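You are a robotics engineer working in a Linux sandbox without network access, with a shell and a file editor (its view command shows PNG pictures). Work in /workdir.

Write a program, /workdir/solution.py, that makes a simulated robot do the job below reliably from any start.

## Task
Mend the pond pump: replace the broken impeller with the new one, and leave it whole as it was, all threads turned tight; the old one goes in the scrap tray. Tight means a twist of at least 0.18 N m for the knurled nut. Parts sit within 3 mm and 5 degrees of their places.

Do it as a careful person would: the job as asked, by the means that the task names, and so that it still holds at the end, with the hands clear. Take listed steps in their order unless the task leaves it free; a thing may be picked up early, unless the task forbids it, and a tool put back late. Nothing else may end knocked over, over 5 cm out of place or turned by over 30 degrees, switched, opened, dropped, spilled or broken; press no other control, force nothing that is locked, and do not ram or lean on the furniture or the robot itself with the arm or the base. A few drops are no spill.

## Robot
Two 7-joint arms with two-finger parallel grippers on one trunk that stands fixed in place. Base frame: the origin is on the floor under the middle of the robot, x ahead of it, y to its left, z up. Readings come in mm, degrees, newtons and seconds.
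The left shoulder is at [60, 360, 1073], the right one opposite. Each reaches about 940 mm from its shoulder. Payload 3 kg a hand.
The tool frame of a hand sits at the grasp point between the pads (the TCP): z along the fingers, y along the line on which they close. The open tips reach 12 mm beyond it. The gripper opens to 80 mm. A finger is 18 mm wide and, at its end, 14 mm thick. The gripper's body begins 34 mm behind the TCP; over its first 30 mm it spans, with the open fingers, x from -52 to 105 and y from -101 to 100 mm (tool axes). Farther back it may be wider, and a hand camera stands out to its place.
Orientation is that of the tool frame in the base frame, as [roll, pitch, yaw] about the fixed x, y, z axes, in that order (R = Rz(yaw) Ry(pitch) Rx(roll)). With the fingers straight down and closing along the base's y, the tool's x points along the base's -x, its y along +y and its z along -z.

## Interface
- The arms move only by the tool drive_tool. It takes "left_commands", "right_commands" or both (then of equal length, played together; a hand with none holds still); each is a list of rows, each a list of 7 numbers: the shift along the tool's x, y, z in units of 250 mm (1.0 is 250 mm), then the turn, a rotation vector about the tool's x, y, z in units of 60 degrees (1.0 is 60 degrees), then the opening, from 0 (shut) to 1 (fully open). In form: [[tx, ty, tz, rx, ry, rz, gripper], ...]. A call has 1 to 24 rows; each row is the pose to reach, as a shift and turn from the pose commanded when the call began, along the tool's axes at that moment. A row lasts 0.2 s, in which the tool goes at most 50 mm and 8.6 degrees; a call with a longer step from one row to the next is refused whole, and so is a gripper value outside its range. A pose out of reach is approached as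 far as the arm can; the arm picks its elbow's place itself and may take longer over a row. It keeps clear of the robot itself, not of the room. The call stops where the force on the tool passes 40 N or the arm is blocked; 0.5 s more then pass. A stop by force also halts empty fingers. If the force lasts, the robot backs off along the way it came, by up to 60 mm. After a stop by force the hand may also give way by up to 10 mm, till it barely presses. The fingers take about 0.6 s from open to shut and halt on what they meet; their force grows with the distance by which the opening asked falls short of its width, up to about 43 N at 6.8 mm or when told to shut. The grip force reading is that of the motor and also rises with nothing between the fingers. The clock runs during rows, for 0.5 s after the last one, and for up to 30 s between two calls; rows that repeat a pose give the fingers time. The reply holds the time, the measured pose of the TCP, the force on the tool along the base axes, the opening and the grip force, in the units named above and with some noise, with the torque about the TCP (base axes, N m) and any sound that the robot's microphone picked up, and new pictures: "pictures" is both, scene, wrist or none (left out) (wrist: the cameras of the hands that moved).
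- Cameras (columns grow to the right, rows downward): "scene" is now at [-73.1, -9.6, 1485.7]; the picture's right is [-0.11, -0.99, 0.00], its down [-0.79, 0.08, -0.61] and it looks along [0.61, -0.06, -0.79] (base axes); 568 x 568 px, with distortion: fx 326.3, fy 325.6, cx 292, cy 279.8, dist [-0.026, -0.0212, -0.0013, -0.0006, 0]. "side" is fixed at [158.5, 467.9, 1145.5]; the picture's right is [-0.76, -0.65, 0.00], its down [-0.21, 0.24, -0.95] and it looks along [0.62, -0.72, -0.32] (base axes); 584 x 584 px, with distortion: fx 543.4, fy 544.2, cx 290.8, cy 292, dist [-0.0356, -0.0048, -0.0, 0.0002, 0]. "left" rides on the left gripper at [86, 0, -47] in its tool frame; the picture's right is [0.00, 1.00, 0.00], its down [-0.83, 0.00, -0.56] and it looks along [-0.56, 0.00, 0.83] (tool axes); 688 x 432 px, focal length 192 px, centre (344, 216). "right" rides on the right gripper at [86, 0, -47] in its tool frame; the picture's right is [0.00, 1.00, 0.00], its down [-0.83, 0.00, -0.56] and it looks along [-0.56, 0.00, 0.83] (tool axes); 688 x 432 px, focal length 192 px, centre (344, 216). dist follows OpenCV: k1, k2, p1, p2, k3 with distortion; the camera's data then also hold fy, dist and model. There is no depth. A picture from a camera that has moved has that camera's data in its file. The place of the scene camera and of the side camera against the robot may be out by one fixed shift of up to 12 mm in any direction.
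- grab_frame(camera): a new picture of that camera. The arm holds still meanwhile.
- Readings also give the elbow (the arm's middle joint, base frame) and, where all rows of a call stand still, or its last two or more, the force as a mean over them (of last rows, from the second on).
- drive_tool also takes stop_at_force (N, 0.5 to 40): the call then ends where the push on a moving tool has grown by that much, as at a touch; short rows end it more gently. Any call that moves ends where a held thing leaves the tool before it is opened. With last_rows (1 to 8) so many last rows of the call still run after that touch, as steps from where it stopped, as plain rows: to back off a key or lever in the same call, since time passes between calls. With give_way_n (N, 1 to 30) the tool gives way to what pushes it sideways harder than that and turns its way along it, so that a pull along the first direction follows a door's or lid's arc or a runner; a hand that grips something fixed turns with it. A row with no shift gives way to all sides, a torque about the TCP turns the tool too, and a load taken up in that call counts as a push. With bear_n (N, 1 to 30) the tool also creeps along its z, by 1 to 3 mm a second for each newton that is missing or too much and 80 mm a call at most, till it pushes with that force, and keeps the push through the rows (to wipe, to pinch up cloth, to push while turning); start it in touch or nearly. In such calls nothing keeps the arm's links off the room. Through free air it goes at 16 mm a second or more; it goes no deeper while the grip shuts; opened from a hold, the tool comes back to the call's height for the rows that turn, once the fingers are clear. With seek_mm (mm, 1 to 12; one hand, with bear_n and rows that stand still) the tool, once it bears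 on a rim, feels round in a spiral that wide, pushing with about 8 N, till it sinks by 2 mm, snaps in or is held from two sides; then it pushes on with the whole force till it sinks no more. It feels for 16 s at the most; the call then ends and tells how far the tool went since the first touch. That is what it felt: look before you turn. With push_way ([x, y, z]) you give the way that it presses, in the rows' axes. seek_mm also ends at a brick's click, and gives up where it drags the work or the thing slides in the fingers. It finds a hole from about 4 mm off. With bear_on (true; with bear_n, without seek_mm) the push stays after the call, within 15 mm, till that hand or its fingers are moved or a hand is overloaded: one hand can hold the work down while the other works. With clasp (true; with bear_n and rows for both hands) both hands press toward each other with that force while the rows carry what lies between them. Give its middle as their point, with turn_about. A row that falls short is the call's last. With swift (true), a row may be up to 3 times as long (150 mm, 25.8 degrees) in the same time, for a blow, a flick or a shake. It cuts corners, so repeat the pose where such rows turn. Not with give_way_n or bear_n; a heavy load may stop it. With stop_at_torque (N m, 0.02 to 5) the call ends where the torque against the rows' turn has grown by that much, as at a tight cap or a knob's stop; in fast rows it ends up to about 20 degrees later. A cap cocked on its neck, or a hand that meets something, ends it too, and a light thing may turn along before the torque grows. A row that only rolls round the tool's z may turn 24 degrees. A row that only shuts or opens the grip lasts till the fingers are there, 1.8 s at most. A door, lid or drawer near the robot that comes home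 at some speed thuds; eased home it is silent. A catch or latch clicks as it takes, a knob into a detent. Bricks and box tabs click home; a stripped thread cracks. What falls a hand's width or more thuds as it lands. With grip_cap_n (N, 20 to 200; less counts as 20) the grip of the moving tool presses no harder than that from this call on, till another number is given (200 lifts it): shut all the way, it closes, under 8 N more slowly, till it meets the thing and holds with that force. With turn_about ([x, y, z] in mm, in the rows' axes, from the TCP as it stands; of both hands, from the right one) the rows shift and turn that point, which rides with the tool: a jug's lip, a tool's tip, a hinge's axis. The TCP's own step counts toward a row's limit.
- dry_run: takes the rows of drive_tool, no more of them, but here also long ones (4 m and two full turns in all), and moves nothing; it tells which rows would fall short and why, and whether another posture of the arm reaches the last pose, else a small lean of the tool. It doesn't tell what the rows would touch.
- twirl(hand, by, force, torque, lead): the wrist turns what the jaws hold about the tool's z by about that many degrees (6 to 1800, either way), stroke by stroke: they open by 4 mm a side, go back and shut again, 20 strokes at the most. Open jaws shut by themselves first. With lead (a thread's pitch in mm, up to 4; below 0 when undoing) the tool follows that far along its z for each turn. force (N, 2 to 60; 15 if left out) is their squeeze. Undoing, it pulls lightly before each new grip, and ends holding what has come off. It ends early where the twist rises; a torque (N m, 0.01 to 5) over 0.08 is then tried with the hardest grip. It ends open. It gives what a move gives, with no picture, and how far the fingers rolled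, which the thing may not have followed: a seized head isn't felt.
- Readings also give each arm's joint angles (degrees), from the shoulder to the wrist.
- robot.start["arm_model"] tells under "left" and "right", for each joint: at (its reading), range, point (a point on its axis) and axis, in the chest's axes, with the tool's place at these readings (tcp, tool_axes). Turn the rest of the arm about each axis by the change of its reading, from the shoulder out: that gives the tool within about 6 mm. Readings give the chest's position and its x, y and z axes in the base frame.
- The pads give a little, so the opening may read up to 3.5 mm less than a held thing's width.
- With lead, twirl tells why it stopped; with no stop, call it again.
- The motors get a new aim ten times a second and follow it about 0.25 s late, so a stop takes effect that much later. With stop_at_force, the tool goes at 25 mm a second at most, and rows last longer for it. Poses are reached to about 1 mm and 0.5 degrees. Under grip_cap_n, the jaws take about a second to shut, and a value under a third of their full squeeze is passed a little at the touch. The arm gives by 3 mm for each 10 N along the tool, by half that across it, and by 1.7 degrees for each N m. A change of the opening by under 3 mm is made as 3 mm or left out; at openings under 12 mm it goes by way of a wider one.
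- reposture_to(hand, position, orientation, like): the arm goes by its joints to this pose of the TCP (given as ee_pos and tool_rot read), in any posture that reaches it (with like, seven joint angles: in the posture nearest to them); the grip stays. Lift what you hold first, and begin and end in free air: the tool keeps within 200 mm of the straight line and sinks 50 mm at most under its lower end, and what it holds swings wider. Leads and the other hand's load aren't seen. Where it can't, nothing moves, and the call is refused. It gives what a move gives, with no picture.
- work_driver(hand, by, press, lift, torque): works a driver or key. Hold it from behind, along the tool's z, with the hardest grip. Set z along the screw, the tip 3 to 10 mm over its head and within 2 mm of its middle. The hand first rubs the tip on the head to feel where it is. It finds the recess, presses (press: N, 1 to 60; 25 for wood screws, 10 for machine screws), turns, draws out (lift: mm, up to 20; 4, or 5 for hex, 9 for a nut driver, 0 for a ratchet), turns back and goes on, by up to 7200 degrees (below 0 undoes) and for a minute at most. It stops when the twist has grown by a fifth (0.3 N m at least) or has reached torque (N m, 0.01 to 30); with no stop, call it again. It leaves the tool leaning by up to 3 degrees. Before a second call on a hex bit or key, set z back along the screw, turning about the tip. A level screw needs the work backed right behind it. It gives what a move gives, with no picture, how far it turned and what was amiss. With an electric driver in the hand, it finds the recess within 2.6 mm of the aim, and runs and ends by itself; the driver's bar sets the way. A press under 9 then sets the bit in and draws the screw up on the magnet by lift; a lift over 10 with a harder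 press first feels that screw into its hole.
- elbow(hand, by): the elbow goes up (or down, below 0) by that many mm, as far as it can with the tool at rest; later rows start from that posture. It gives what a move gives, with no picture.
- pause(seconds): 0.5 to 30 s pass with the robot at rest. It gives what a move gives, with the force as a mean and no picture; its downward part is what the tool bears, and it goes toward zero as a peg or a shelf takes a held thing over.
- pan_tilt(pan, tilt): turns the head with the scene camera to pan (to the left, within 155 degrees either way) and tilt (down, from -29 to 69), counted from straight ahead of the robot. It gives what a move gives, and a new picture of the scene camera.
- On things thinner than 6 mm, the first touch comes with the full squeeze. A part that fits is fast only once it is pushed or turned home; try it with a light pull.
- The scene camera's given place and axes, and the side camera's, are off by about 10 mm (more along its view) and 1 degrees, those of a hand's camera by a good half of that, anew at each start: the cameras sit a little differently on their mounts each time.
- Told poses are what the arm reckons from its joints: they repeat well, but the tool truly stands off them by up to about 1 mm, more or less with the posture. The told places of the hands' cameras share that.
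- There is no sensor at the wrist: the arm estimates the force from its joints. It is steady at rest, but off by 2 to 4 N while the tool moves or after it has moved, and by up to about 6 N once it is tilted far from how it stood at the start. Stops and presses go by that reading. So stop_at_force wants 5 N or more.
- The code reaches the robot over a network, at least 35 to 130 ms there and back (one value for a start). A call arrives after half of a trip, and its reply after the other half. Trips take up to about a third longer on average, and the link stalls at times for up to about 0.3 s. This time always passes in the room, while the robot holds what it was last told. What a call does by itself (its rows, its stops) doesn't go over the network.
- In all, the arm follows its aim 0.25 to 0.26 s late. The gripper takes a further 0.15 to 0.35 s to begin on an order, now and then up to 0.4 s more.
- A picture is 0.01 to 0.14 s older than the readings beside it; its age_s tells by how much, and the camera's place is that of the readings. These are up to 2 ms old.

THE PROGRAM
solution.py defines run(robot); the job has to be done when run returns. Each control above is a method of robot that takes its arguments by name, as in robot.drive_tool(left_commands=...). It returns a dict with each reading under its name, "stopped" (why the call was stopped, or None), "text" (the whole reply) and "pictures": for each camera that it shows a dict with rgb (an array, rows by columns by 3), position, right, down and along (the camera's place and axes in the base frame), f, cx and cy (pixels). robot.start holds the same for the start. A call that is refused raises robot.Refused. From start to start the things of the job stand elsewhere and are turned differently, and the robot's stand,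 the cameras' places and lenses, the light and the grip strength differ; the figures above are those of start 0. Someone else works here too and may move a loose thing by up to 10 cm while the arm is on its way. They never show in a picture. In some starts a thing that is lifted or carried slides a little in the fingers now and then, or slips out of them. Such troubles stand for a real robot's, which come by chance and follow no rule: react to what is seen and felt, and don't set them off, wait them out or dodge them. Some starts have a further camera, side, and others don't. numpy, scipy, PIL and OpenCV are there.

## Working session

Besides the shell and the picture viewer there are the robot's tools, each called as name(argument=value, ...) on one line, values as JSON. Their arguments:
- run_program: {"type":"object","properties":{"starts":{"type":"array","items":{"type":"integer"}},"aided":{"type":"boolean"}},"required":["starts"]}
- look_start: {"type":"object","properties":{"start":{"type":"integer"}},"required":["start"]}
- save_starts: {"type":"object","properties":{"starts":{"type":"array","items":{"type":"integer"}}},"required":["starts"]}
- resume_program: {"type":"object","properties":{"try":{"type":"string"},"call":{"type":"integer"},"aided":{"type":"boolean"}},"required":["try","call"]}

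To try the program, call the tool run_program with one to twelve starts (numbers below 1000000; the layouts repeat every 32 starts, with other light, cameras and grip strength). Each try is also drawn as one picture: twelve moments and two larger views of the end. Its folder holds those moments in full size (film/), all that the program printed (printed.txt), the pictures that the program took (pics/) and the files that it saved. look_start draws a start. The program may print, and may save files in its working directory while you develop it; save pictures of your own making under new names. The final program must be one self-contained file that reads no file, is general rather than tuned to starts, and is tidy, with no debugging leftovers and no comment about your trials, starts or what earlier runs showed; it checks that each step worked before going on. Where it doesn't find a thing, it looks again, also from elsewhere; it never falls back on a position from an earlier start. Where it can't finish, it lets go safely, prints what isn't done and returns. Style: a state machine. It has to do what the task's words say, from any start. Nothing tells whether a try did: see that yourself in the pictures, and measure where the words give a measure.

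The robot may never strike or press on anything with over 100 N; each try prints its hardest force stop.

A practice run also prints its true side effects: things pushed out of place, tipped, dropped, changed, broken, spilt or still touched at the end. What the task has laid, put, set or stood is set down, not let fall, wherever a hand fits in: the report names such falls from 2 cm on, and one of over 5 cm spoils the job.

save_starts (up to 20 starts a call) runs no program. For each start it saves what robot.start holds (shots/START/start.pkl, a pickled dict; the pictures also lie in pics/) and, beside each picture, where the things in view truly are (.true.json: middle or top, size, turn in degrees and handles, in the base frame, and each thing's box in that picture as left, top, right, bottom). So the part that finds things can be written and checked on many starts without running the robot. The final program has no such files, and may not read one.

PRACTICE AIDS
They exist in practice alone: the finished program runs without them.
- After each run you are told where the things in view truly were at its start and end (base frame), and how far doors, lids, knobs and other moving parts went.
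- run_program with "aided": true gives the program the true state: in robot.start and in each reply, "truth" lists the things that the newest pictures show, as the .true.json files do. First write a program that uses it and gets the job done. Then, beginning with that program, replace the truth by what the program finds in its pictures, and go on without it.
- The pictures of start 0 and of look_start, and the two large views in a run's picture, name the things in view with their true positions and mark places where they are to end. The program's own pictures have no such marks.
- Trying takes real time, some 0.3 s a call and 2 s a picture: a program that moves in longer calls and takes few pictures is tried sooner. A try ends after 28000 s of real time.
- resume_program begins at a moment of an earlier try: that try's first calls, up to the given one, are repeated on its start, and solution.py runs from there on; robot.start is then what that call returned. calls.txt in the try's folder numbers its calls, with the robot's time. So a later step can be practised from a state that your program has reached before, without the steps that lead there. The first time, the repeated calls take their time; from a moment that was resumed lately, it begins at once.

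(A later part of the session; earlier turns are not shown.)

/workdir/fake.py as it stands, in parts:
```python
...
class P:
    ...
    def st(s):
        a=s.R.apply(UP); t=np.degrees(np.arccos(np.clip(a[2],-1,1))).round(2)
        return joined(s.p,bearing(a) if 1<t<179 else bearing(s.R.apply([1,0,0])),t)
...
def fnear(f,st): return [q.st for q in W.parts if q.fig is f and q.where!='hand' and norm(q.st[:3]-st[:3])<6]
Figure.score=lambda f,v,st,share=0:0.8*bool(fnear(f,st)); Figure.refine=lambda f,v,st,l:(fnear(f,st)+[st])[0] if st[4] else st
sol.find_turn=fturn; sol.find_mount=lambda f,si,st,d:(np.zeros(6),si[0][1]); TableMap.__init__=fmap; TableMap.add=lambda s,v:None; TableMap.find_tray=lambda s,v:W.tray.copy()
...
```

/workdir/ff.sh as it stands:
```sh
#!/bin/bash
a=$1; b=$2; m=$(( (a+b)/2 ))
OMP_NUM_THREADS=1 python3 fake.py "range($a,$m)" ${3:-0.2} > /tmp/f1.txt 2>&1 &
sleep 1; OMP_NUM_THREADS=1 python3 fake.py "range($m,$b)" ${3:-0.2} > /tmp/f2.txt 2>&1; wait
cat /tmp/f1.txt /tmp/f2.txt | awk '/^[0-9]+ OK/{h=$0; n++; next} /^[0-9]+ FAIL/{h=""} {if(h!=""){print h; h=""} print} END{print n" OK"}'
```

```bash
cd /workdir && sed -n 481,980p src/c_job.py
```

```text
        for place in places:
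            for score, stance in self.scan(part, *place, (-50, 50))[:4]:
                xy = part.figure.middle(stance)[:2]
                if score > self.LIKELY and all(norm(xy - other) > 25 for other in examined):
                    examined.append(xy)
                    if self.examine(part, stance):
                        return
        raise Setback(f'the {part.name} is not to be found')

    def note_stance(self, part, stance):
        """Take a found part as seated, in the tray or loose, by its stance."""
        part.moved_to(stance)
        part.where, part.spot = 'table', None
        seat = self.seat_of(part)
        if not part.stance[4] and norm(part.xy - seat[:2]) < 4 and abs(stance[2] - seat[2] - 2) < 7:
            part.where = 'pump'
            part.stance = raised(seat, np.clip(stance[2] - seat[2], 0, THREAD))
        elif part is self.old and norm(part.xy - self.tray) < 55 and part.floor < TABLE + 10:
            part.where = 'tray'
        elif abs(part.floor - TABLE) < 2.5:
            part.stance[2] += TABLE - part.floor

    # ---- handling

    def check_hold(self):
        part, arm = self.held, self.arm
        if part and (arm.gap < 0.45 * part.handle.width or 'left the' in (arm.reply['stopped'] or '')):
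            self.held, part.where, part.stance = None, 'lost', joined(arm.pose[:2], TABLE, 0, 0)
            raise Setback(f'the {part.name} slipped out of the fingers')

    def reach_round(self, part, choose_move):
        """Bring the open fingers round a part, by sight. Returns the move that this begins."""
        arm, move = self.arm, choose_move()
        for _ in range(5):
            arm.opening = move.opening
            self.sight(part, self.look(drawn_back(move.grip, 45)))
            move = choose_move()
            if norm(drawn_back(move.grip, 45) - arm.aim) < 9 and move.opening == arm.opening:
                break
        else:
            raise Setback(f'the {part.name} does not keep still')
        arm.go(drawn_back(move.grip, 32), step=8, wait=1)
        if arm.creep(move.grip) and norm(arm.pose - move.grip) > 3:
            self.bad_poses.append(move.grip)
            raise Setback(f'the hand met something beside the {part.name}')
        return move

    def shut_on(self, part, squeeze, rough=False):
        arm, width = self.arm, part.handle.width
        arm.jaws(0.0, squeeze)
        empty = arm.gap < 0.45 * width
        if empty or not rough and abs(arm.gap - width) > 3:
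            self.bad_poses.append(arm.aim)
            if empty or part.where == 'table':
                part.where = 'lost'
            raise Setback(f'the fingers missed the {part.name}')

    def plan_move(self, part, goal, may_lean=True):
        move = self.plan(self.arm, part, goal, may_lean)
        if move.cost == np.inf:
            raise Setback(f'the {part.name} is out of reach')
        return move

    def lift(self, part, move):
        """Take up the gripped part, making sure that the pump does not come along."""
        arm, seated, centred = self.arm, part.where == 'pump', not (move.rough or part.handle.aside)
        self.held_foot = arm.axes.inv().apply(part.stance[:3] - arm.pose[:3]) * (1, not centred, 1)
        self.held, self.move, self.early_touch, part.where = part, move, 0.0, 'hand'
        if seated:
            first = min(part.shape.lead_in, 20)
            arm.rise(first, step=8, wait=1)
            self.check_hold()
            if arm.push < -12:
                arm.rise(-first, step=4)
                self.let_go('pump', part.stance)
                raise Setback(f'the {part.name} sticks')
            arm.rise(part.shape.lead_in - first, step=14)
            self.check_hold()

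    def pick(self, part, goal, may_lean=True):
        """Take a part in a grip that suits its goal. Returns the move."""
        move = self.reach_round(part, lambda: self.plan_move(part, goal, may_lean))
        gently = move.rough or part.shape is NUT and not part.stance[4]
        self.shut_on(part, SOFT_GRIP if gently else HARD_GRIP, move.rough)
        self.lift(part, move)
        return move

    def bring_over(self, move, height):
        """Carry the held part to over its goal. Returns the TCP's height for leaving it there."""
        place = move.stance[:3] - tool_axes(move.leave).apply(self.held_foot)
        self.travel(raised(joined(place, *move.leave[3:]), height))
        return place[2]

    def let_go(self, where, stance):
        arm, part = self.arm, self.held
        self.held, part.where, part.stance, part.spot = None, where, stance, None
        arm.jaws(self.move.opening)
        arm.go(drawn_back(arm.aim, 32), step=12)

    def put(self, move):
        """Set the held part down on the table or in the tray.

        If it touches as early at two places, it has only slid in the fingers.
        """
        over = self.arm.feel_down(self.bring_over(move, 18), 3)
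        self.check_hold()
        if not -5 < over < 11 and abs(over - self.early_touch) > 2:
            self.early_touch = max(over, 0)
            self.bumps.append((*move.stance[:2], 15, CLUTTER))
            raise Setback(f'the place for the {self.held.name} is not level')
        self.let_go('lost' if move.stance[4] else 'table', move.stance)

    def set_aside(self, part, away=None):
        """Bring a part to a free place in the fitter's reach, as upright as one move can make it.

        If no hand can get at it, its nearest neighbour is moved away instead.
        """
        choices = [(self.plan(arm, part, goal).cost + 20 * (arm is not self.fitter) + 6 * rank, arm, goal)
                   for arm in self.arms for rank, goal in zip(range(10), self.free_spots(part, arm, away=away))]
        cost, arm, goal = min(choices, key=lambda choice: choice[0], default=(np.inf, None, None))
        if cost == np.inf:
            gaps = {p: norm(p.xy - part.xy) - p.shape.radius
                    for p in self.parts if p.where == 'table' and p is not part}
            if away is not None or min(gaps.values(), default=np.inf) > 120:
                part.where = 'lost'
                raise Setback(f'the {part.name} is out of reach')
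            self.set_aside(min(gaps, key=gaps.get), away=part.xy)
            return
        part.spot = goal[:2]
        self.use(arm)
        self.put(self.pick(part, goal))
        part.where = 'lost'
        if not self.examine(part, part.stance):
            self.locate(part)

    def install(self, part):
        """Bring a part from the table into its seat, feeling for the seat if it catches."""
        may_lean = part is self.cage
        for bearable in range(100, 700, 100):
            if not part.stance[4] and self.plan(self.fitter, part, self.seat_of(part), may_lean).cost < bearable:
                break
            self.set_aside(part)
        else:
            raise Setback(f'the {part.name} cannot be set upright within reach')
        self.measure_pump()
        arm, rest = self.arm, THREAD if part.shape is NUT else 0
        move = self.pick(part, raised(self.seat_of(part), rest), may_lean)
        z = self.bring_over(move, part.shape.lead_in - rest + 12)
        error = (arm.pose - arm.aim) * (1, 1, 0, 0, 0)
        arm.go(raised(arm.aim - 0.4 * error, -8), step=4)
        caught = min((part.shape.lead_in - rest) / 2, 10)
        if arm.feel_down(z, caught) > caught:
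            self.check_hold()
            arm.play([arm.aim] * 3, bear_n=6, seek_mm=4)
            arm.take_stock()
            if arm.feel_down(z, caught) > caught and not arm.rise(12, step=4, stop_at_force=10):
                raise Setback(f'the {part.name} does not go into its seat')
        self.check_hold()
        if arm.pose[2] < z - 4:
            raise Setback(f'the {part.name} missed its seat')
        self.let_go('pump', move.stance)

    def feel_top(self, part):
        """Feel with shut fingers how far a fitted part stands proud of its seat."""
        arm = self.arm
        if norm(arm.aim[:2] - part.xy) > 30 or arm.aim[2] > part.stance[2] + part.shape.grip + 40:
            self.travel(drawn_back(self.plan_move(part, part.stance).grip, 32))
        z = part.shape.seat + part.shape.height + tip_depth(arm.aim[4])
        arm.jaws(0.0)
        arm.go(joined(part.xy, z + 12, *arm.aim[3:]))
        return arm.feel_down(z, 1.5)

    def check_seat(self, part):
        proud = self.feel_top(part)
        self.arm.rise(15)
        if abs(proud) > 2.5:
            part.where, part.stance = 'table', raised(self.seat_of(part), proud)
            raise Setback(f'the {part.name} is not down in its seat')
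        part.stance = self.seat_of(part)

    def drag_pump(self, xy, turn):
        """Slide the closed pump by the cover's tube, taking part of its weight."""
        arm, cover = self.arm, self.cover
        spin = np.clip(turn - self.stud_turn, -15, 15)
        self.reach_round(cover, lambda: self.plan_move(cover, joined(xy, DECK, self.stud_turn + spin, 0)))
        self.shut_on(cover, HARD_GRIP)
        arm.rise(7, step=4)
        give = 2 * heading(bearing(xy - self.pump))   # of the arm, under the drag
        arm.go(arm.aim + joined(xy - self.pump + give, 0, spin, 0), step=6, wait=2)
        arm.rise(-7, step=3, wait=1)
        arm.jaws(COVER.opening)
        arm.go(drawn_back(arm.aim, 40), step=12)
        self.move_pump(xy)
        self.look_at_pump()
        if norm(self.pump - xy) > 12:
            raise Setback('the pump did not follow the hand')

    def stroke(self, nut, start, end, squeeze):
        """Take a new grip on a nut at one yaw, and turn it to another along its thread."""
        arm = self.arm
        if arm.opening == 0:
            arm.jaws(NUT.opening)
        arm.go(joined(arm.aim[:3], start, 0))
        self.shut_on(nut, squeeze)
        rise = max((end - start) / 360, NUT.seat - nut.stance[2])
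        stopped = arm.go(arm.aim + (0, 0, rise, end - start, 0))
        if stopped:
            raise Setback('the fingers lost their hold on a nut')
        nut.stance[2] += rise

    def reach_round_nut(self, nut, yaw):
        self.reach_round(nut, lambda: Move(0, self.arm, joined(nut.xy, nut.stance[2] + NUT.grip, yaw, 0), NUT.opening))

    def unscrew(self, nut, last_yaw):
        """Turn a nut off its thread, and end holding it at the given yaw."""
        arm = self.arm
        low, high = arm.yaw_range(nut.xy)
        self.reach_round_nut(nut, low)
        for _ in range(20):
            if nut.stance[2] + (last_yaw - low) / 360 < NUT.seat + THREAD + 0.2:
                self.stroke(nut, low, high, HARD_GRIP)
                continue
            self.stroke(nut, low, last_yaw, SOFT_GRIP)
            z = arm.pose[2]
            arm.rise(3.5, wait=1)
            if arm.pose[2] > z + 2:
                nut.stance[2] += arm.pose[2] - z
                return
            arm.rise(-4.5)
            nut.stance[2] -= 1
        raise Setback('a nut does not come off')

    def final_twist(self, nut, yaw):
        """Turn a nut on in small steps with the hardest grip. Returns the twist that it stood, in N m."""
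        def twist_after_step():
            arm.go(arm.aim - (0, 0, 0, 5, 0))
            return arm.twist

        arm = self.arm
        arm.jaws(NUT.opening)
        arm.go(joined(arm.aim[:3], yaw, 0))
        idle = np.mean([twist_after_step() for _ in range(6)])
        self.shut_on(nut, HARD_GRIP)
        twists = []
        while len(twists) < 14 and (len(twists) < 3 or min(twists[-3:]) < 0.3):
            twists.append(twist_after_step() - idle)
        return np.mean(sorted(twists)[-3:])

    def screw_down(self, nut):
        arm = self.arm
        low, high = arm.yaw_range(nut.xy)
        self.reach_round_nut(nut, high)
        while nut.stance[2] > NUT.seat + 0.05:
            self.stroke(nut, high, max(low, high - 360 * (nut.stance[2] - NUT.seat)), SOFT_GRIP)
        for _ in range(4):
            tight = self.final_twist(nut, low + 200) > 0.23
            if tight:
                break
            self.stroke(nut, high, low, SOFT_GRIP)
        arm.jaws(NUT.opening)
        arm.rise(24, step=12)
        proud = self.feel_top(nut)
        arm.rise(15)
        if not tight or abs(proud) > 1.7:
            nut.stance[2] = NUT.seat + max(proud, 0)
            nut.where = 'table' if proud > THREAD - 1.5 else 'pump'
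            raise Setback('a nut is not tight yet')

    def free_hand(self):
        """Set down what is held, open the fingers and draw them back."""
        arm, part = self.arm, self.held
        if part:
            move = self.plan_leave(part, replace(self.move, cost=0), self.free_spot(part, arm))
            if move.cost == np.inf:
                raise Setback(f'the {part.name} cannot be set down')
            self.put(move)
        elif arm and arm.aim[2] < TABLE + 170:
            arm.jaws(max(arm.opening, min(arm.gap + 8, 80.0)))
            arm.go(drawn_back(arm.aim, 35), step=15)


# ---------------------------------------------------------------- the job

class State(Enum):
    SURVEY = 'find the pump, the new impeller and the tray'
    CAGE_OFF = 'take the cage off'
    PUMP_NEAR = 'draw the pump within reach'
    NUTS_OFF = 'undo the nuts'
    COVER_OFF = 'take the cover off'
    OLD_OUT = 'put the broken impeller in the tray'
    NEW_IN = 'seat the new impeller'
    COVER_ON = 'seat the cover'
    NUTS_ON = 'turn the nuts tight'
    PUMP_BACK = 'slide the pump back to its place'
    CAGE_ON = 'press the cage on'
    DONE = 'nothing'


class Job(Worker):
    """The state machine. Each state has the method of its name, which returns the next state."""

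    TRIES = 8

    def __init__(self, robot):
        super().__init__(robot)
        self.tight = []

    def run(self):
        state, setbacks = State.SURVEY, 0
        while state is not State.DONE and setbacks < self.TRIES:
            try:
                if setbacks:
                    self.free_hand()
                if state is not State.SURVEY:
                    self.tidy_up()
                state, setbacks = getattr(self, state.name.lower())(), 0
            except (Setback, self.robot.Refused) as setback:
                setbacks += 1
                print(f'Trying to {state.value}: {setback}.')
        self.withdraw()
        undone = list(State)[list(State).index(state):-1]
        print('Not done: ' + '; '.join(s.value for s in undone) if undone else 'The pump is mended.')

    def tidy_up(self):
        """Find what has gone astray, and clear away what lies in the way."""
        for part in self.parts:
            if part.where == 'lost':
                self.locate(part)
            if part.where == 'table' and self.in_the_way(part):
                self.set_aside(part)

    def withdraw(self):
        try:
            if self.held:
                self.arm.feel_down(TABLE + self.held.shape.grip, 3)
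                self.let_go('lost', self.held.stance)
            elif self.arm and self.arm.opening == 0 and self.arm.gap > 5:
                self.free_hand()
            self.rest()
        except (Setback, self.robot.Refused) as setback:
            print(f'Withdrawing: {setback}.')

    def survey(self):
        self.rest()
        views = {}
        for arm in sorted(self.arms, key=lambda arm: -arm.sign * arm.aim[1]):
            arm.unwind(arm.ahead(383, 7, TABLE + 370, lean=-18))
            arm.play([arm.aim] * 2, picture=True)
            views[arm] = View(arm.reply['pictures'][arm.side], arm.mount)
        self.find_pump(views)
        self.calibrate(doubt=20)
        self.home = self.bench = self.pump
        view = views[self.fitter]
        view.remount(self.fitter.mount)
        self.table = TableMap(view, self.pump)
        views = [view, *views.values(), *self.look_round(self.pump, TABLE + 300)]
        self.tray = next((xy for xy in map(self.table.find_tray, views) if xy is not None), None)
        if self.tray is None:
            raise Setback('the tray is not to be seen')
        self.new.where = 'lost'
        found = best_first(entry for view in views[1:] for entry in NEW_LOOK.find(
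            view, self.pump, 600, [TABLE], NEW_LOOK.rests, partial(self.odds, self.new)))
        self.new.moved_to(found[0][1] if found else self.cage.stance)
        self.locate(self.new)
        self.plan_places(self.arms)
        return State.CAGE_OFF

    def find_pump(self, views):
        """Look more closely at what seemed to be the cage from afar, till it is found."""
        found = [entry for view in views.values() for entry in CAGE_LOOK.find_roughly(view, (0, 0), 1050, CAGE.seat)]
        for _, stance in best_first(found):
            self.rest()
            self.move_pump(stance[:2])
            self.fitter = max(self.arms, key=lambda arm: arm.slack(stance))
            for arm in self.arms:
                if arm is not self.fitter:
                    arm.unwind(arm.resting)
            self.use(self.fitter)
            closer = CAGE_LOOK.find_roughly(self.look_round(self.pump, TABLE + 270)[0], self.pump, 200, CAGE.seat)
            if closer and closer[0][0] > 0.6:
                self.move_pump(closer[0][1][:2])
                return
        raise Setback('the pump is not to be seen')

    def cage_off(self):
        if self.cage.where == 'pump':
            self.use(self.fitter)
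            self.put(self.pick(self.cage, self.free_spot(self.cage)))
        return State.PUMP_NEAR

    def pump_near(self):
        self.look_at_pump()
        if self.home_turn is None:
            self.home_turn = self.stud_turn
            self.cage.stance[3] += self.home_turn
        if min(self.fitter.slack(raised(nut.stance, NUT.grip)) for nut in self.nuts) < 10:
            self.drag_pump(self.bench, self.stud_turn)
        return State.NUTS_OFF

    def nuts_off(self):
        for nut in self.nuts:
            if nut.where == 'pump':
                self.look_at_pump()
                move = self.plan_move(nut, self.free_spot(nut), may_lean=False)
                self.unscrew(nut, move.grip[3])
                self.lift(nut, move)
                self.put(move)
                return State.NUTS_OFF
        return State.COVER_OFF

    def cover_off(self):
        if self.cover.where == 'pump':
            self.use(self.fitter)
            self.put(self.pick(self.cover, self.free_spot(self.cover), may_lean=False))
        return State.OLD_OUT

    def old_out(self):
        def in_tray():
            return joined(self.tray, TABLE + 4, 0, 0)

        old, seated = self.old, self.old.where == 'pump'
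        if old.where == 'tray':
            return State.NEW_IN
        move = min((self.plan(arm, old, in_tray(), not seated) for arm in ([self.fitter] if seated else self.arms)),
                   key=lambda move: move.cost)
        if move.arm:
            self.use(move.arm)
            self.look_at_tray()
            self.put(self.pick(old, in_tray(), not seated))
            self.look_at_tray()
            if norm(old.xy - self.tray) < 35:
                old.where = 'tray'
        elif seated or self.plan(self.fitter, old, joined(old.xy, old.floor, 0, 0)).arm:
            self.use(self.fitter)
            carrier = max(self.arms, key=lambda arm: arm.slack(in_tray()))
            self.put(self.pick(old, self.free_spot(old, carrier, self.tray), not seated))
            if not any(self.plan(arm, old, in_tray()).arm for arm in self.arms):
                raise Setback('the tray is out of reach')
        else:
            self.set_aside(old)
        return State.OLD_OUT

    def new_in(self):
        if self.new.where != 'pump':
            self.install(self.new)
        self.check_seat(self.new)
        return State.COVER_ON

    def cover_on(self):
        if self.cover.where != 'pump':
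            self.install(self.cover)
        self.check_seat(self.cover)
        return State.NUTS_ON

    def nuts_on(self):
        for nut in self.nuts:
            if nut not in self.tight:
                if nut.where != 'pump':
                    self.install(nut)
                self.screw_down(nut)
                self.tight.append(nut)
                return State.NUTS_ON
        return State.PUMP_BACK

    def pump_back(self):
        self.look_at_pump()
        for _ in range(4):
            if norm(self.pump - self.home) > 2.5 or abs(self.stud_turn - self.home_turn) > 4:
                self.drag_pump(self.home, self.home_turn)
        return State.CAGE_ON

    def cage_on(self):
        if self.cage.where != 'pump':
            self.install(self.cage)
        arm, snapped = self.arm, False
        proud = self.feel_top(self.cage)
        touch = arm.aim
        for depth in (8, 3, 3, 3, 3) if 0 < proud < 8 else ():
            arm.rise(-depth, step=2, wait=2)
            snapped = arm.heard('snap')
            if snapped or arm.push > 31:
                break
        arm.go(raised(touch, 12), step=8)
        proud = self.feel_top(self.cage)
        arm.rise(15)
        if abs(proud) > (3 if snapped else 1.2):
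            self.cage.where = 'table'
            raise Setback('the cage did not snap on')
        return State.DONE


def run(robot):
    Job(robot).run()
```

```bash
cd /workdir && python3 - <<'E'
s=open('fake.py').read()
old="Figure.score=lambda f,v,st,share=0:0.8*bool(fnear(f,st));"
new="Figure.score=lambda f,v,st,share=0:(0.8 if st[4] else 0.7)*bool(fnear(f,st));"
assert old in s
open('fake.py','w').write(s.replace(old,new))
E
cat src/[a-d]_*.py > solution.py; time ./ff.sh 0 32 0
```

```text
21 OK 481 calls 68 pics 981s cpu 11
      hand hits board @new_in.install.set_aside.pick.reach_round
      hand hits board @new_in.install.set_aside.pick.reach_round.creep
      hand hits board @new_in.install.set_aside.pick.shut_on.jaws
32 OK
real	2m0.937s
user	3m42.263s
sys	0m1.665s
```

```bash
cd /workdir && cp -r src src_v6 && cat src/[a-c]_*.py > solution.py && python3 -c "import ast,sys;ast.parse(open('solution.py').read())" && awk 'length>120' solution.py | wc -l; wc -l solution.py; grep -n "print(\|open(\|truth" solution.py; python3 -m pyflakes solution.py 2>&1 | head
```

```text
0
1687 solution.py
1513:                print(f'Trying to {state.value}: {setback}.')
1516:        print('Not done: ' + '; '.join(s.value for s in undone) if undone else 'The pump is mended.')
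1535:            print(f'Withdrawing: {setback}.')
python3.13: No module named pyflakes
```

run_program(starts=[3000,3001,3002,3003,3004,3005,3006,3007,3008,3009,3010,3011])

```text
start 3000: the program ran to its end; ended at 1057 s after 504 calls; force stops 0; side effects: none; picture: runs/034_start3000/film.png
truly, at the start (base frame, mm): pump housing middle [673.0, -83.0, 783.0], turned -63.0 degrees; new impeller middle [905.0, 136.0, 774.0], turned -86.0 degrees; pump cover middle [657.0, -83.0, 826.0], turned -63.0 degrees; knurled nut middle [685.0, -41.0, 824.0], turned -63.0 degrees; knurled nut middle [606.0, -80.0, 824.0], turned -63.0 degrees; strainer cage middle [657.0, -83.0, 840.0], turned -63.0 degrees; scrap tray top [716.0, -386.0, 744.0], turned -102.0 degrees; parts board middle [825.0, 133.0, 753.0], turned -102.0 degrees; scrap tray middle [716.0, -386.0, 755.0], turned -102.0 degrees
truly, at the end (base frame, mm): pump housing middle [673.0, -83.0, 783.0], turned -62.0 degrees; new impeller middle [657.0, -84.0, 796.0], turned -86.0 degrees; pump cover middle [657.0, -83.0, 826.0], turned -62.0 degrees; knurled nut middle [684.0, -40.0, 824.0], turned -168.0 degrees; knurled nut middle [606.0, -82.0, 824.0], turned 161.0 degrees; strainer cage middle [657.0, -84.0, 840.0], turned -63.0 degrees; broken impeller middle [718.0, -388.0, 778.0], turned -63.0 degrees; scrap tray top [716.0, -386.0, 744.0], turned -102.0 degrees
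Trying to seat the new impeller: the new impeller does not keep still.
Trying to seat the new impeller: the new impeller does not keep still.
The pump is mended.

start 3001: the program ran to its end; ended at 993 s after 503 calls; force stops 0; side effects: none; picture: runs/034_start3001/film.png
truly, at the start (base frame, mm): pump housing middle [739.0, 338.0, 783.0], turned -73.0 degrees; new impeller middle [603.0, 574.0, 774.0], turned -52.0 degrees; pump cover middle [723.0, 341.0, 826.0], turned -73.0 degrees; knurled nut middle [738.0, 292.0, 824.0], turned -73.0 degrees; knurled nut middle [758.0, 378.0, 824.0], turned -73.0 degrees; knurled nut middle [673.0, 352.0, 824.0], turned -73.0 degrees; strainer cage middle [723.0, 341.0, 840.0], turned -73.0 degrees; scrap tray top [785.0, 14.0, 744.0], turned -81.0 degrees; scrap tray middle [785.0, 14.0, 755.0], turned -81.0 degrees
truly, at the end (base frame, mm): pump housing middle [738.0, 340.0, 783.0], turned -72.0 degrees; new impeller middle [723.0, 342.0, 796.0], turned -77.0 degrees; pump cover middle [723.0, 342.0, 826.0], turned -73.0 degrees; knurled nut middle [738.0, 293.0, 824.0], turned 110.0 degrees; knurled nut middle [757.0, 379.0, 824.0], turned -158.0 degrees; knurled nut middle [673.0, 353.0, 824.0], turned -119.0 degrees; strainer cage middle [722.0, 342.0, 840.0], turned -72.0 degrees; broken impeller middle [789.0, 11.0, 778.0], turned -73.0 degrees; scrap tray top [785.0, 14.0, 744.0], turned -81.0 degrees
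Trying to seat the new impeller: the new impeller is not where it was.
The pump is mended.

start 3002: the program ran to its end; ended at 1063 s after 507 calls; force stops 0; side effects: none; picture: runs/034_start3002/film.png
truly, at the start (base frame, mm): pump housing middle [746.0, 216.0, 783.0], turned -82.0 degrees; new impeller middle [579.0, 265.0, 774.0], turned 30.0 degrees; pump cover middle [730.0, 221.0, 826.0], turned -82.0 degrees; knurled nut middle [683.0, 240.0, 824.0], turned -82.0 degrees; strainer cage middle [730.0, 221.0, 840.0], turned -82.0 degrees; scrap tray top [855.0, -45.0, 744.0], turned -78.0 degrees; parts board middle [741.0, 473.0, 753.0], turned -78.0 degrees
truly, at the end (base frame, mm): pump housing middle [745.0, 216.0, 783.0], turned -83.0 degrees; new impeller middle [730.0, 221.0, 796.0], turned 26.0 degrees; pump cover middle [730.0, 221.0, 826.0], turned -83.0 degrees; knurled nut middle [736.0, 171.0, 824.0], turned -59.0 degrees; knurled nut middle [683.0, 242.0, 824.0], turned 105.0 degrees; strainer cage middle [730.0, 221.0, 840.0], turned -82.0 degrees; broken impeller middle [816.0, -18.0, 778.0], turned -81.0 degrees; scrap tray top [855.0, -45.0, 744.0], turned -78.0 degrees
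Trying to put the broken impeller in the tray: the broken impeller slipped out of the fingers.
Trying to turn the nuts tight: the fingers missed the knurled nut.
The pump is mended.

start 3003: the program ran to its end; ended at 958 s after 474 calls; force stops 0; side effects: none; picture: runs/034_start3003/film.png
truly, at the start (base frame, mm): pump housing middle [721.0, -24.0, 783.0], turned -67.0 degrees; new impeller middle [694.0, 179.0, 774.0], turned -45.0 degrees; pump cover middle [704.0, -24.0, 826.0], turned -67.0 degrees; knurled nut middle [735.0, 17.0, 824.0], turned -67.0 degrees; knurled nut middle [654.0, -17.0, 824.0], turned -67.0 degrees; strainer cage middle [704.0, -24.0, 840.0], turned -67.0 degrees; scrap tray top [773.0, -314.0, 744.0], turned -94.0 degrees; scrap tray middle [773.0, -314.0, 755.0], turned -94.0 degrees; parts board middle [815.0, 214.0, 753.0], turned -94.0 degrees
truly, at the end (base frame, mm): pump housing middle [721.0, -25.0, 783.0], turned -67.0 degrees; new impeller middle [705.0, -24.0, 796.0], turned -45.0 degrees; pump cover middle [705.0, -25.0, 826.0], turned -67.0 degrees; knurled nut middle [735.0, 17.0, 824.0], turned -164.0 degrees; knurled nut middle [654.0, -18.0, 824.0], turned 145.0 degrees; strainer cage middle [705.0, -24.0, 840.0], turned -66.0 degrees; broken impeller middle [777.0, -316.0, 778.0], turned -67.0 degrees; scrap tray top [773.0, -314.0, 744.0], turned -94.0 degrees
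The pump is mended.

start 3004: the program ran to its end; ended at 999 s after 499 calls; force stops 0; side effects: none; picture: runs/034_start3004/film.png
truly, at the start (base frame, mm): pump housing middle [760.0, 113.0, 783.0], turned -93.0 degrees; new impeller middle [818.0, 386.0, 774.0], turned 129.0 degrees; pump cover middle [746.0, 120.0, 826.0], turned -93.0 degrees; knurled nut middle [792.0, 143.0, 824.0], turned -93.0 degrees; knurled nut middle [704.0, 149.0, 824.0], turned -93.0 degrees; strainer cage middle [746.0, 120.0, 840.0], turned -93.0 degrees; scrap tray top [752.0, -135.0, 744.0], turned -92.0 degrees; scrap tray middle [752.0, -135.0, 755.0], turned -92.0 degrees; parts board middle [806.0, 327.0, 753.0], turned -76.0 degrees
truly, at the end (base frame, mm): pump housing middle [760.0, 113.0, 783.0], turned -94.0 degrees; new impeller middle [746.0, 121.0, 796.0], turned 129.0 degrees; pump cover middle [747.0, 121.0, 826.0], turned -95.0 degrees; knurled nut middle [792.0, 143.0, 824.0], turned -131.0 degrees; knurled nut middle [704.0, 150.0, 824.0], turned -114.0 degrees; strainer cage middle [746.0, 121.0, 840.0], turned -94.0 degrees; broken impeller middle [758.0, -136.0, 778.0], turned -93.0 degrees; scrap tray top [752.0, -135.0, 744.0], turned -92.0 degrees
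Trying to turn the nuts tight: the knurled nut is not where it was.
The pump is mended.

start 3005: the program ran to its end; ended at 1084 s after 506 calls; force stops 0; side effects: none; picture: runs/034_start3005/film.png
truly, at the start (base frame, mm): pump housing middle [727.0, -16.0, 783.0], turned -132.0 degrees; new impeller middle [677.0, 264.0, 774.0], turned 101.0 degrees; pump cover middle [721.0, -1.0, 826.0], turned -132.0 degrees; knurled nut middle [687.0, -39.0, 824.0], turned -132.0 degrees; knurled nut middle [705.0, 48.0, 824.0], turned -132.0 degrees; strainer cage middle [721.0, -1.0, 840.0], turned -132.0 degrees; scrap tray top [810.0, -249.0, 744.0], turned -88.0 degrees; scrap tray middle [810.0, -249.0, 755.0], turned -88.0 degrees; parts board middle [796.0, 281.0, 753.0], turned -88.0 degrees
truly, at the end (base frame, mm): pump housing middle [727.0, -17.0, 783.0], turned -133.0 degrees; new impeller middle [721.0, -1.0, 796.0], turned 100.0 degrees; pump cover middle [721.0, -2.0, 826.0], turned -134.0 degrees; knurled nut middle [686.0, -39.0, 824.0], turned 37.0 degrees; knurled nut middle [706.0, 47.0, 824.0], turned 128.0 degrees; strainer cage middle [721.0, -2.0, 840.0], turned -133.0 degrees; broken impeller middle [814.0, -252.0, 778.0], turned -133.0 degrees; scrap tray top [810.0, -249.0, 744.0], turned -88.0 degrees
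Trying to turn the nuts tight: the knurled nut slipped out of the fingers.
The pump is mended.

start 3006: the program ran to its end; ended at 897 s after 457 calls; force stops 0; side effects: none; picture: runs/034_start3006/film.png
truly, at the start (base frame, mm): pump housing middle [683.0, 334.0, 783.0], turned -57.0 degrees; new impeller middle [532.0, 507.0, 774.0], turned -102.0 degrees; pump cover middle [667.0, 332.0, 826.0], turned -57.0 degrees; knurled nut middle [695.0, 289.0, 824.0], turned -57.0 degrees; knurled nut middle [616.0, 330.0, 824.0], turned -57.0 degrees; strainer cage middle [667.0, 332.0, 840.0], turned -57.0 degrees; scrap tray top [817.0, 50.0, 744.0], turned -79.0 degrees
truly, at the end (base frame, mm): pump housing middle [682.0, 335.0, 783.0], turned -57.0 degrees; new impeller middle [665.0, 333.0, 796.0], turned -102.0 degrees; pump cover middle [666.0, 332.0, 826.0], turned -57.0 degrees; knurled nut middle [694.0, 290.0, 824.0], turned 165.0 degrees; knurled nut middle [615.0, 330.0, 824.0], turned 114.0 degrees; strainer cage middle [666.0, 333.0, 840.0], turned -54.0 degrees; broken impeller middle [822.0, 45.0, 778.0], turned -57.0 degrees; scrap tray top [817.0, 50.0, 744.0], turned -79.0 degrees
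The pump is mended.

start 3007: the program ran to its end; ended at 959 s after 468 calls; force stops 0; side effects: none; picture: runs/034_start3007/film.png
truly, at the start (base frame, mm): pump housing middle [720.0, -103.0, 783.0], turned -78.0 degrees; new impeller middle [705.0, 136.0, 774.0], turned 127.0 degrees; pump cover middle [704.0, -99.0, 826.0], turned -78.0 degrees; knurled nut middle [742.0, -65.0, 824.0], turned -78.0 degrees; knurled nut middle [656.0, -83.0, 824.0], turned -78.0 degrees; strainer cage middle [704.0, -99.0, 840.0], turned -78.0 degrees; scrap tray top [731.0, -410.0, 744.0], turned -104.0 degrees; parts board middle [764.0, 72.0, 753.0], turned -79.0 degrees
truly, at the end (base frame, mm): pump housing middle [719.0, -104.0, 783.0], turned -79.0 degrees; new impeller middle [703.0, -99.0, 796.0], turned 127.0 degrees; pump cover middle [704.0, -100.0, 826.0], turned -78.0 degrees; knurled nut middle [742.0, -66.0, 824.0], turned 169.0 degrees; knurled nut middle [655.0, -84.0, 824.0], turned -148.0 degrees; strainer cage middle [703.0, -100.0, 840.0], turned -78.0 degrees; broken impeller middle [734.0, -414.0, 778.0], turned -79.0 degrees; scrap tray top [731.0, -410.0, 744.0], turned -104.0 degrees
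The pump is mended.

start 3008: the program ran to its end; ended at 1050 s after 498 calls; force stops 0; side effects: none; picture: runs/034_start3008/film.png
truly, at the start (base frame, mm): pump housing middle [685.0, -97.0, 783.0], turned -123.0 degrees; new impeller middle [670.0, 197.0, 774.0], turned -33.0 degrees; pump cover middle [676.0, -84.0, 826.0], turned -123.0 degrees; knurled nut middle [648.0, -126.0, 824.0], turned -123.0 degrees; knurled nut middle [727.0, -86.0, 824.0], turned -123.0 degrees; knurled nut middle [653.0, -38.0, 824.0], turned -123.0 degrees; strainer cage middle [676.0, -83.0, 840.0], turned -123.0 degrees; scrap tray top [746.0, -339.0, 744.0], turned -97.0 degrees; scrap tray middle [746.0, -339.0, 755.0], turned -97.0 degrees; parts board middle [810.0, 187.0, 753.0], turned -97.0 degrees
truly, at the end (base frame, mm): pump housing middle [684.0, -98.0, 783.0], turned -123.0 degrees; new impeller middle [676.0, -84.0, 796.0], turned -37.0 degrees; pump cover middle [675.0, -84.0, 826.0], turned -123.0 degrees; knurled nut middle [647.0, -126.0, 824.0], turned 138.0 degrees; knurled nut middle [726.0, -87.0, 824.0], turned -145.0 degrees; knurled nut middle [652.0, -38.0, 824.0], turned 68.0 degrees; strainer cage middle [675.0, -84.0, 840.0], turned -123.0 degrees; broken impeller middle [748.0, -341.0, 778.0], turned -123.0 degrees; scrap tray top [746.0, -339.0, 744.0], turned -97.0 degrees
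Trying to turn the nuts tight: the knurled nut is not where it was.
The pump is mended.

start 3009: the program ran to its end; ended at 1018 s after 483 calls; force stops 0; side effects: none; picture: runs/034_start3009/film.png
truly, at the start (base frame, mm): pump housing middle [662.0, 134.0, 783.0], turned -85.0 degrees; new impeller middle [717.0, 352.0, 774.0], turned -152.0 degrees; pump cover middle [647.0, 140.0, 826.0], turned -85.0 degrees; knurled nut middle [651.0, 89.0, 824.0], turned -85.0 degrees; knurled nut middle [601.0, 162.0, 824.0], turned -85.0 degrees; strainer cage middle [647.0, 140.0, 840.0], turned -85.0 degrees; scrap tray top [798.0, -65.0, 744.0], turned -87.0 degrees; scrap tray middle [798.0, -65.0, 755.0], turned -87.0 degrees; parts board middle [767.0, 464.0, 753.0], turned -87.0 degrees
truly, at the end (base frame, mm): pump housing middle [661.0, 135.0, 783.0], turned -85.0 degrees; new impeller middle [645.0, 140.0, 796.0], turned -152.0 degrees; pump cover middle [645.0, 140.0, 826.0], turned -85.0 degrees; knurled nut middle [599.0, 163.0, 824.0], turned -33.0 degrees; strainer cage middle [645.0, 141.0, 840.0], turned -85.0 degrees; broken impeller middle [803.0, -65.0, 778.0], turned -85.0 degrees; scrap tray top [798.0, -65.0, 744.0], turned -87.0 degrees
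Trying to take the cage off: the strainer cage slipped out of the fingers.
The pump is mended.

start 3010: the program ran to its end; ended at 1076 s after 509 calls; force stops 0; side effects: none; picture: runs/034_start3010/film.png
truly, at the start (base frame, mm): pump housing middle [818.0, 125.0, 783.0], turned -138.0 degrees; new impeller middle [657.0, 280.0, 774.0], turned -136.0 degrees; pump cover middle [814.0, 141.0, 826.0], turned -138.0 degrees; knurled nut middle [776.0, 107.0, 824.0], turned -138.0 degrees; knurled nut middle [803.0, 191.0, 824.0], turned -138.0 degrees; strainer cage middle [814.0, 141.0, 840.0], turned -138.0 degrees; scrap tray top [822.0, -138.0, 744.0], turned -86.0 degrees; scrap tray middle [822.0, -138.0, 755.0], turned -86.0 degrees; parts board middle [713.0, 302.0, 753.0], turned -95.0 degrees
truly, at the end (base frame, mm): pump housing middle [818.0, 125.0, 783.0], turned -138.0 degrees; new impeller middle [813.0, 140.0, 796.0], turned -135.0 degrees; pump cover middle [814.0, 141.0, 826.0], turned -138.0 degrees; knurled nut middle [775.0, 106.0, 824.0], turned 73.0 degrees; knurled nut middle [862.0, 125.0, 824.0], turned -31.0 degrees; knurled nut middle [802.0, 190.0, 824.0], turned 89.0 degrees; strainer cage middle [813.0, 140.0, 840.0], turned -138.0 degrees; broken impeller middle [825.0, -140.0, 778.0], turned -144.0 degrees; scrap tray top [822.0, -138.0, 744.0], turned -86.0 degrees
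Trying to put the broken impeller in the tray: the broken impeller slipped out of the fingers.
The pump is mended.

start 3011: the program ran to its end; ended at 1289 s after 575 calls; force stops 0; side effects: none; picture: runs/034_start3011/film.png
truly, at the start (base frame, mm): pump housing middle [772.0, -50.0, 783.0], turned -60.0 degrees; new impeller middle [845.0, 108.0, 774.0], turned -157.0 degrees; pump cover middle [756.0, -52.0, 826.0], turned -60.0 degrees; knurled nut middle [781.0, -96.0, 824.0], turned -60.0 degrees; knurled nut middle [781.0, -8.0, 824.0], turned -60.0 degrees; knurled nut middle [705.0, -52.0, 824.0], turned -60.0 degrees; strainer cage middle [756.0, -52.0, 840.0], turned -60.0 degrees; scrap tray top [807.0, -290.0, 744.0], turned -100.0 degrees; parts board middle [900.0, 232.0, 753.0], turned -100.0 degrees; scrap tray middle [807.0, -290.0, 755.0], turned -100.0 degrees
truly, at the end (base frame, mm): pump housing middle [771.0, -50.0, 783.0], turned -60.0 degrees; new impeller middle [755.0, -51.0, 796.0], turned 140.0 degrees; pump cover middle [755.0, -51.0, 826.0], turned -59.0 degrees; knurled nut middle [780.0, -95.0, 824.0], turned -149.0 degrees; knurled nut middle [781.0, -7.0, 824.0], turned -168.0 degrees; knurled nut middle [704.0, -51.0, 824.0], turned -115.0 degrees; strainer cage middle [755.0, -51.0, 840.0], turned -58.0 degrees; broken impeller middle [809.0, -293.0, 778.0], turned -57.0 degrees; scrap tray top [807.0, -290.0, 744.0], turned -100.0 degrees
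Trying to seat the new impeller: the new impeller is not where it was.
Trying to turn the nuts tight: the knurled nut slipped out of the fingers.
Trying to turn the nuts tight: the knurled nut slipped out of the fingers.
The pump is mended.
```

```bash
cd /workdir && ./keep.sh; cat keep.sh; ls runs | tail -14; ls runs/034_start3000; head -5 runs/034_start3000/calls.txt; cat runs/034_start3002/printed.txt
```

```text
034
#!/bin/bash
# move the newest run's pickles to data/
n=$(ls runs | tail -1 | cut -d_ -f1)
for d in runs/${n}_*; do b=$(basename $d); mkdir -p data/$b; mv $d/*.pkl data/$b/ 2>/dev/null; cp $d/log.txt data/$b/ 2>/dev/null; rm -rf $d/pics; done; echo $n; date
033_start2037
033_start2040
034_start3000
034_start3001
034_start3002
034_start3003
034_start3004
034_start3005
034_start3006
034_start3007
034_start3008
034_start3009
034_start3010
034_start3011
calls.txt
film
film.png
printed.txt
solution.py
1 1.4 s reposture_to
2 2.4 s drive_tool
3 4.8 s reposture_to
4 6.0 s drive_tool
5 9.7 s reposture_to
Trying to put the broken impeller in the tray: the broken impeller slipped out of the fingers.
Trying to turn the nuts tight: the fingers missed the knurled nut.
The pump is mended.
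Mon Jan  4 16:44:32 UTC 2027
```

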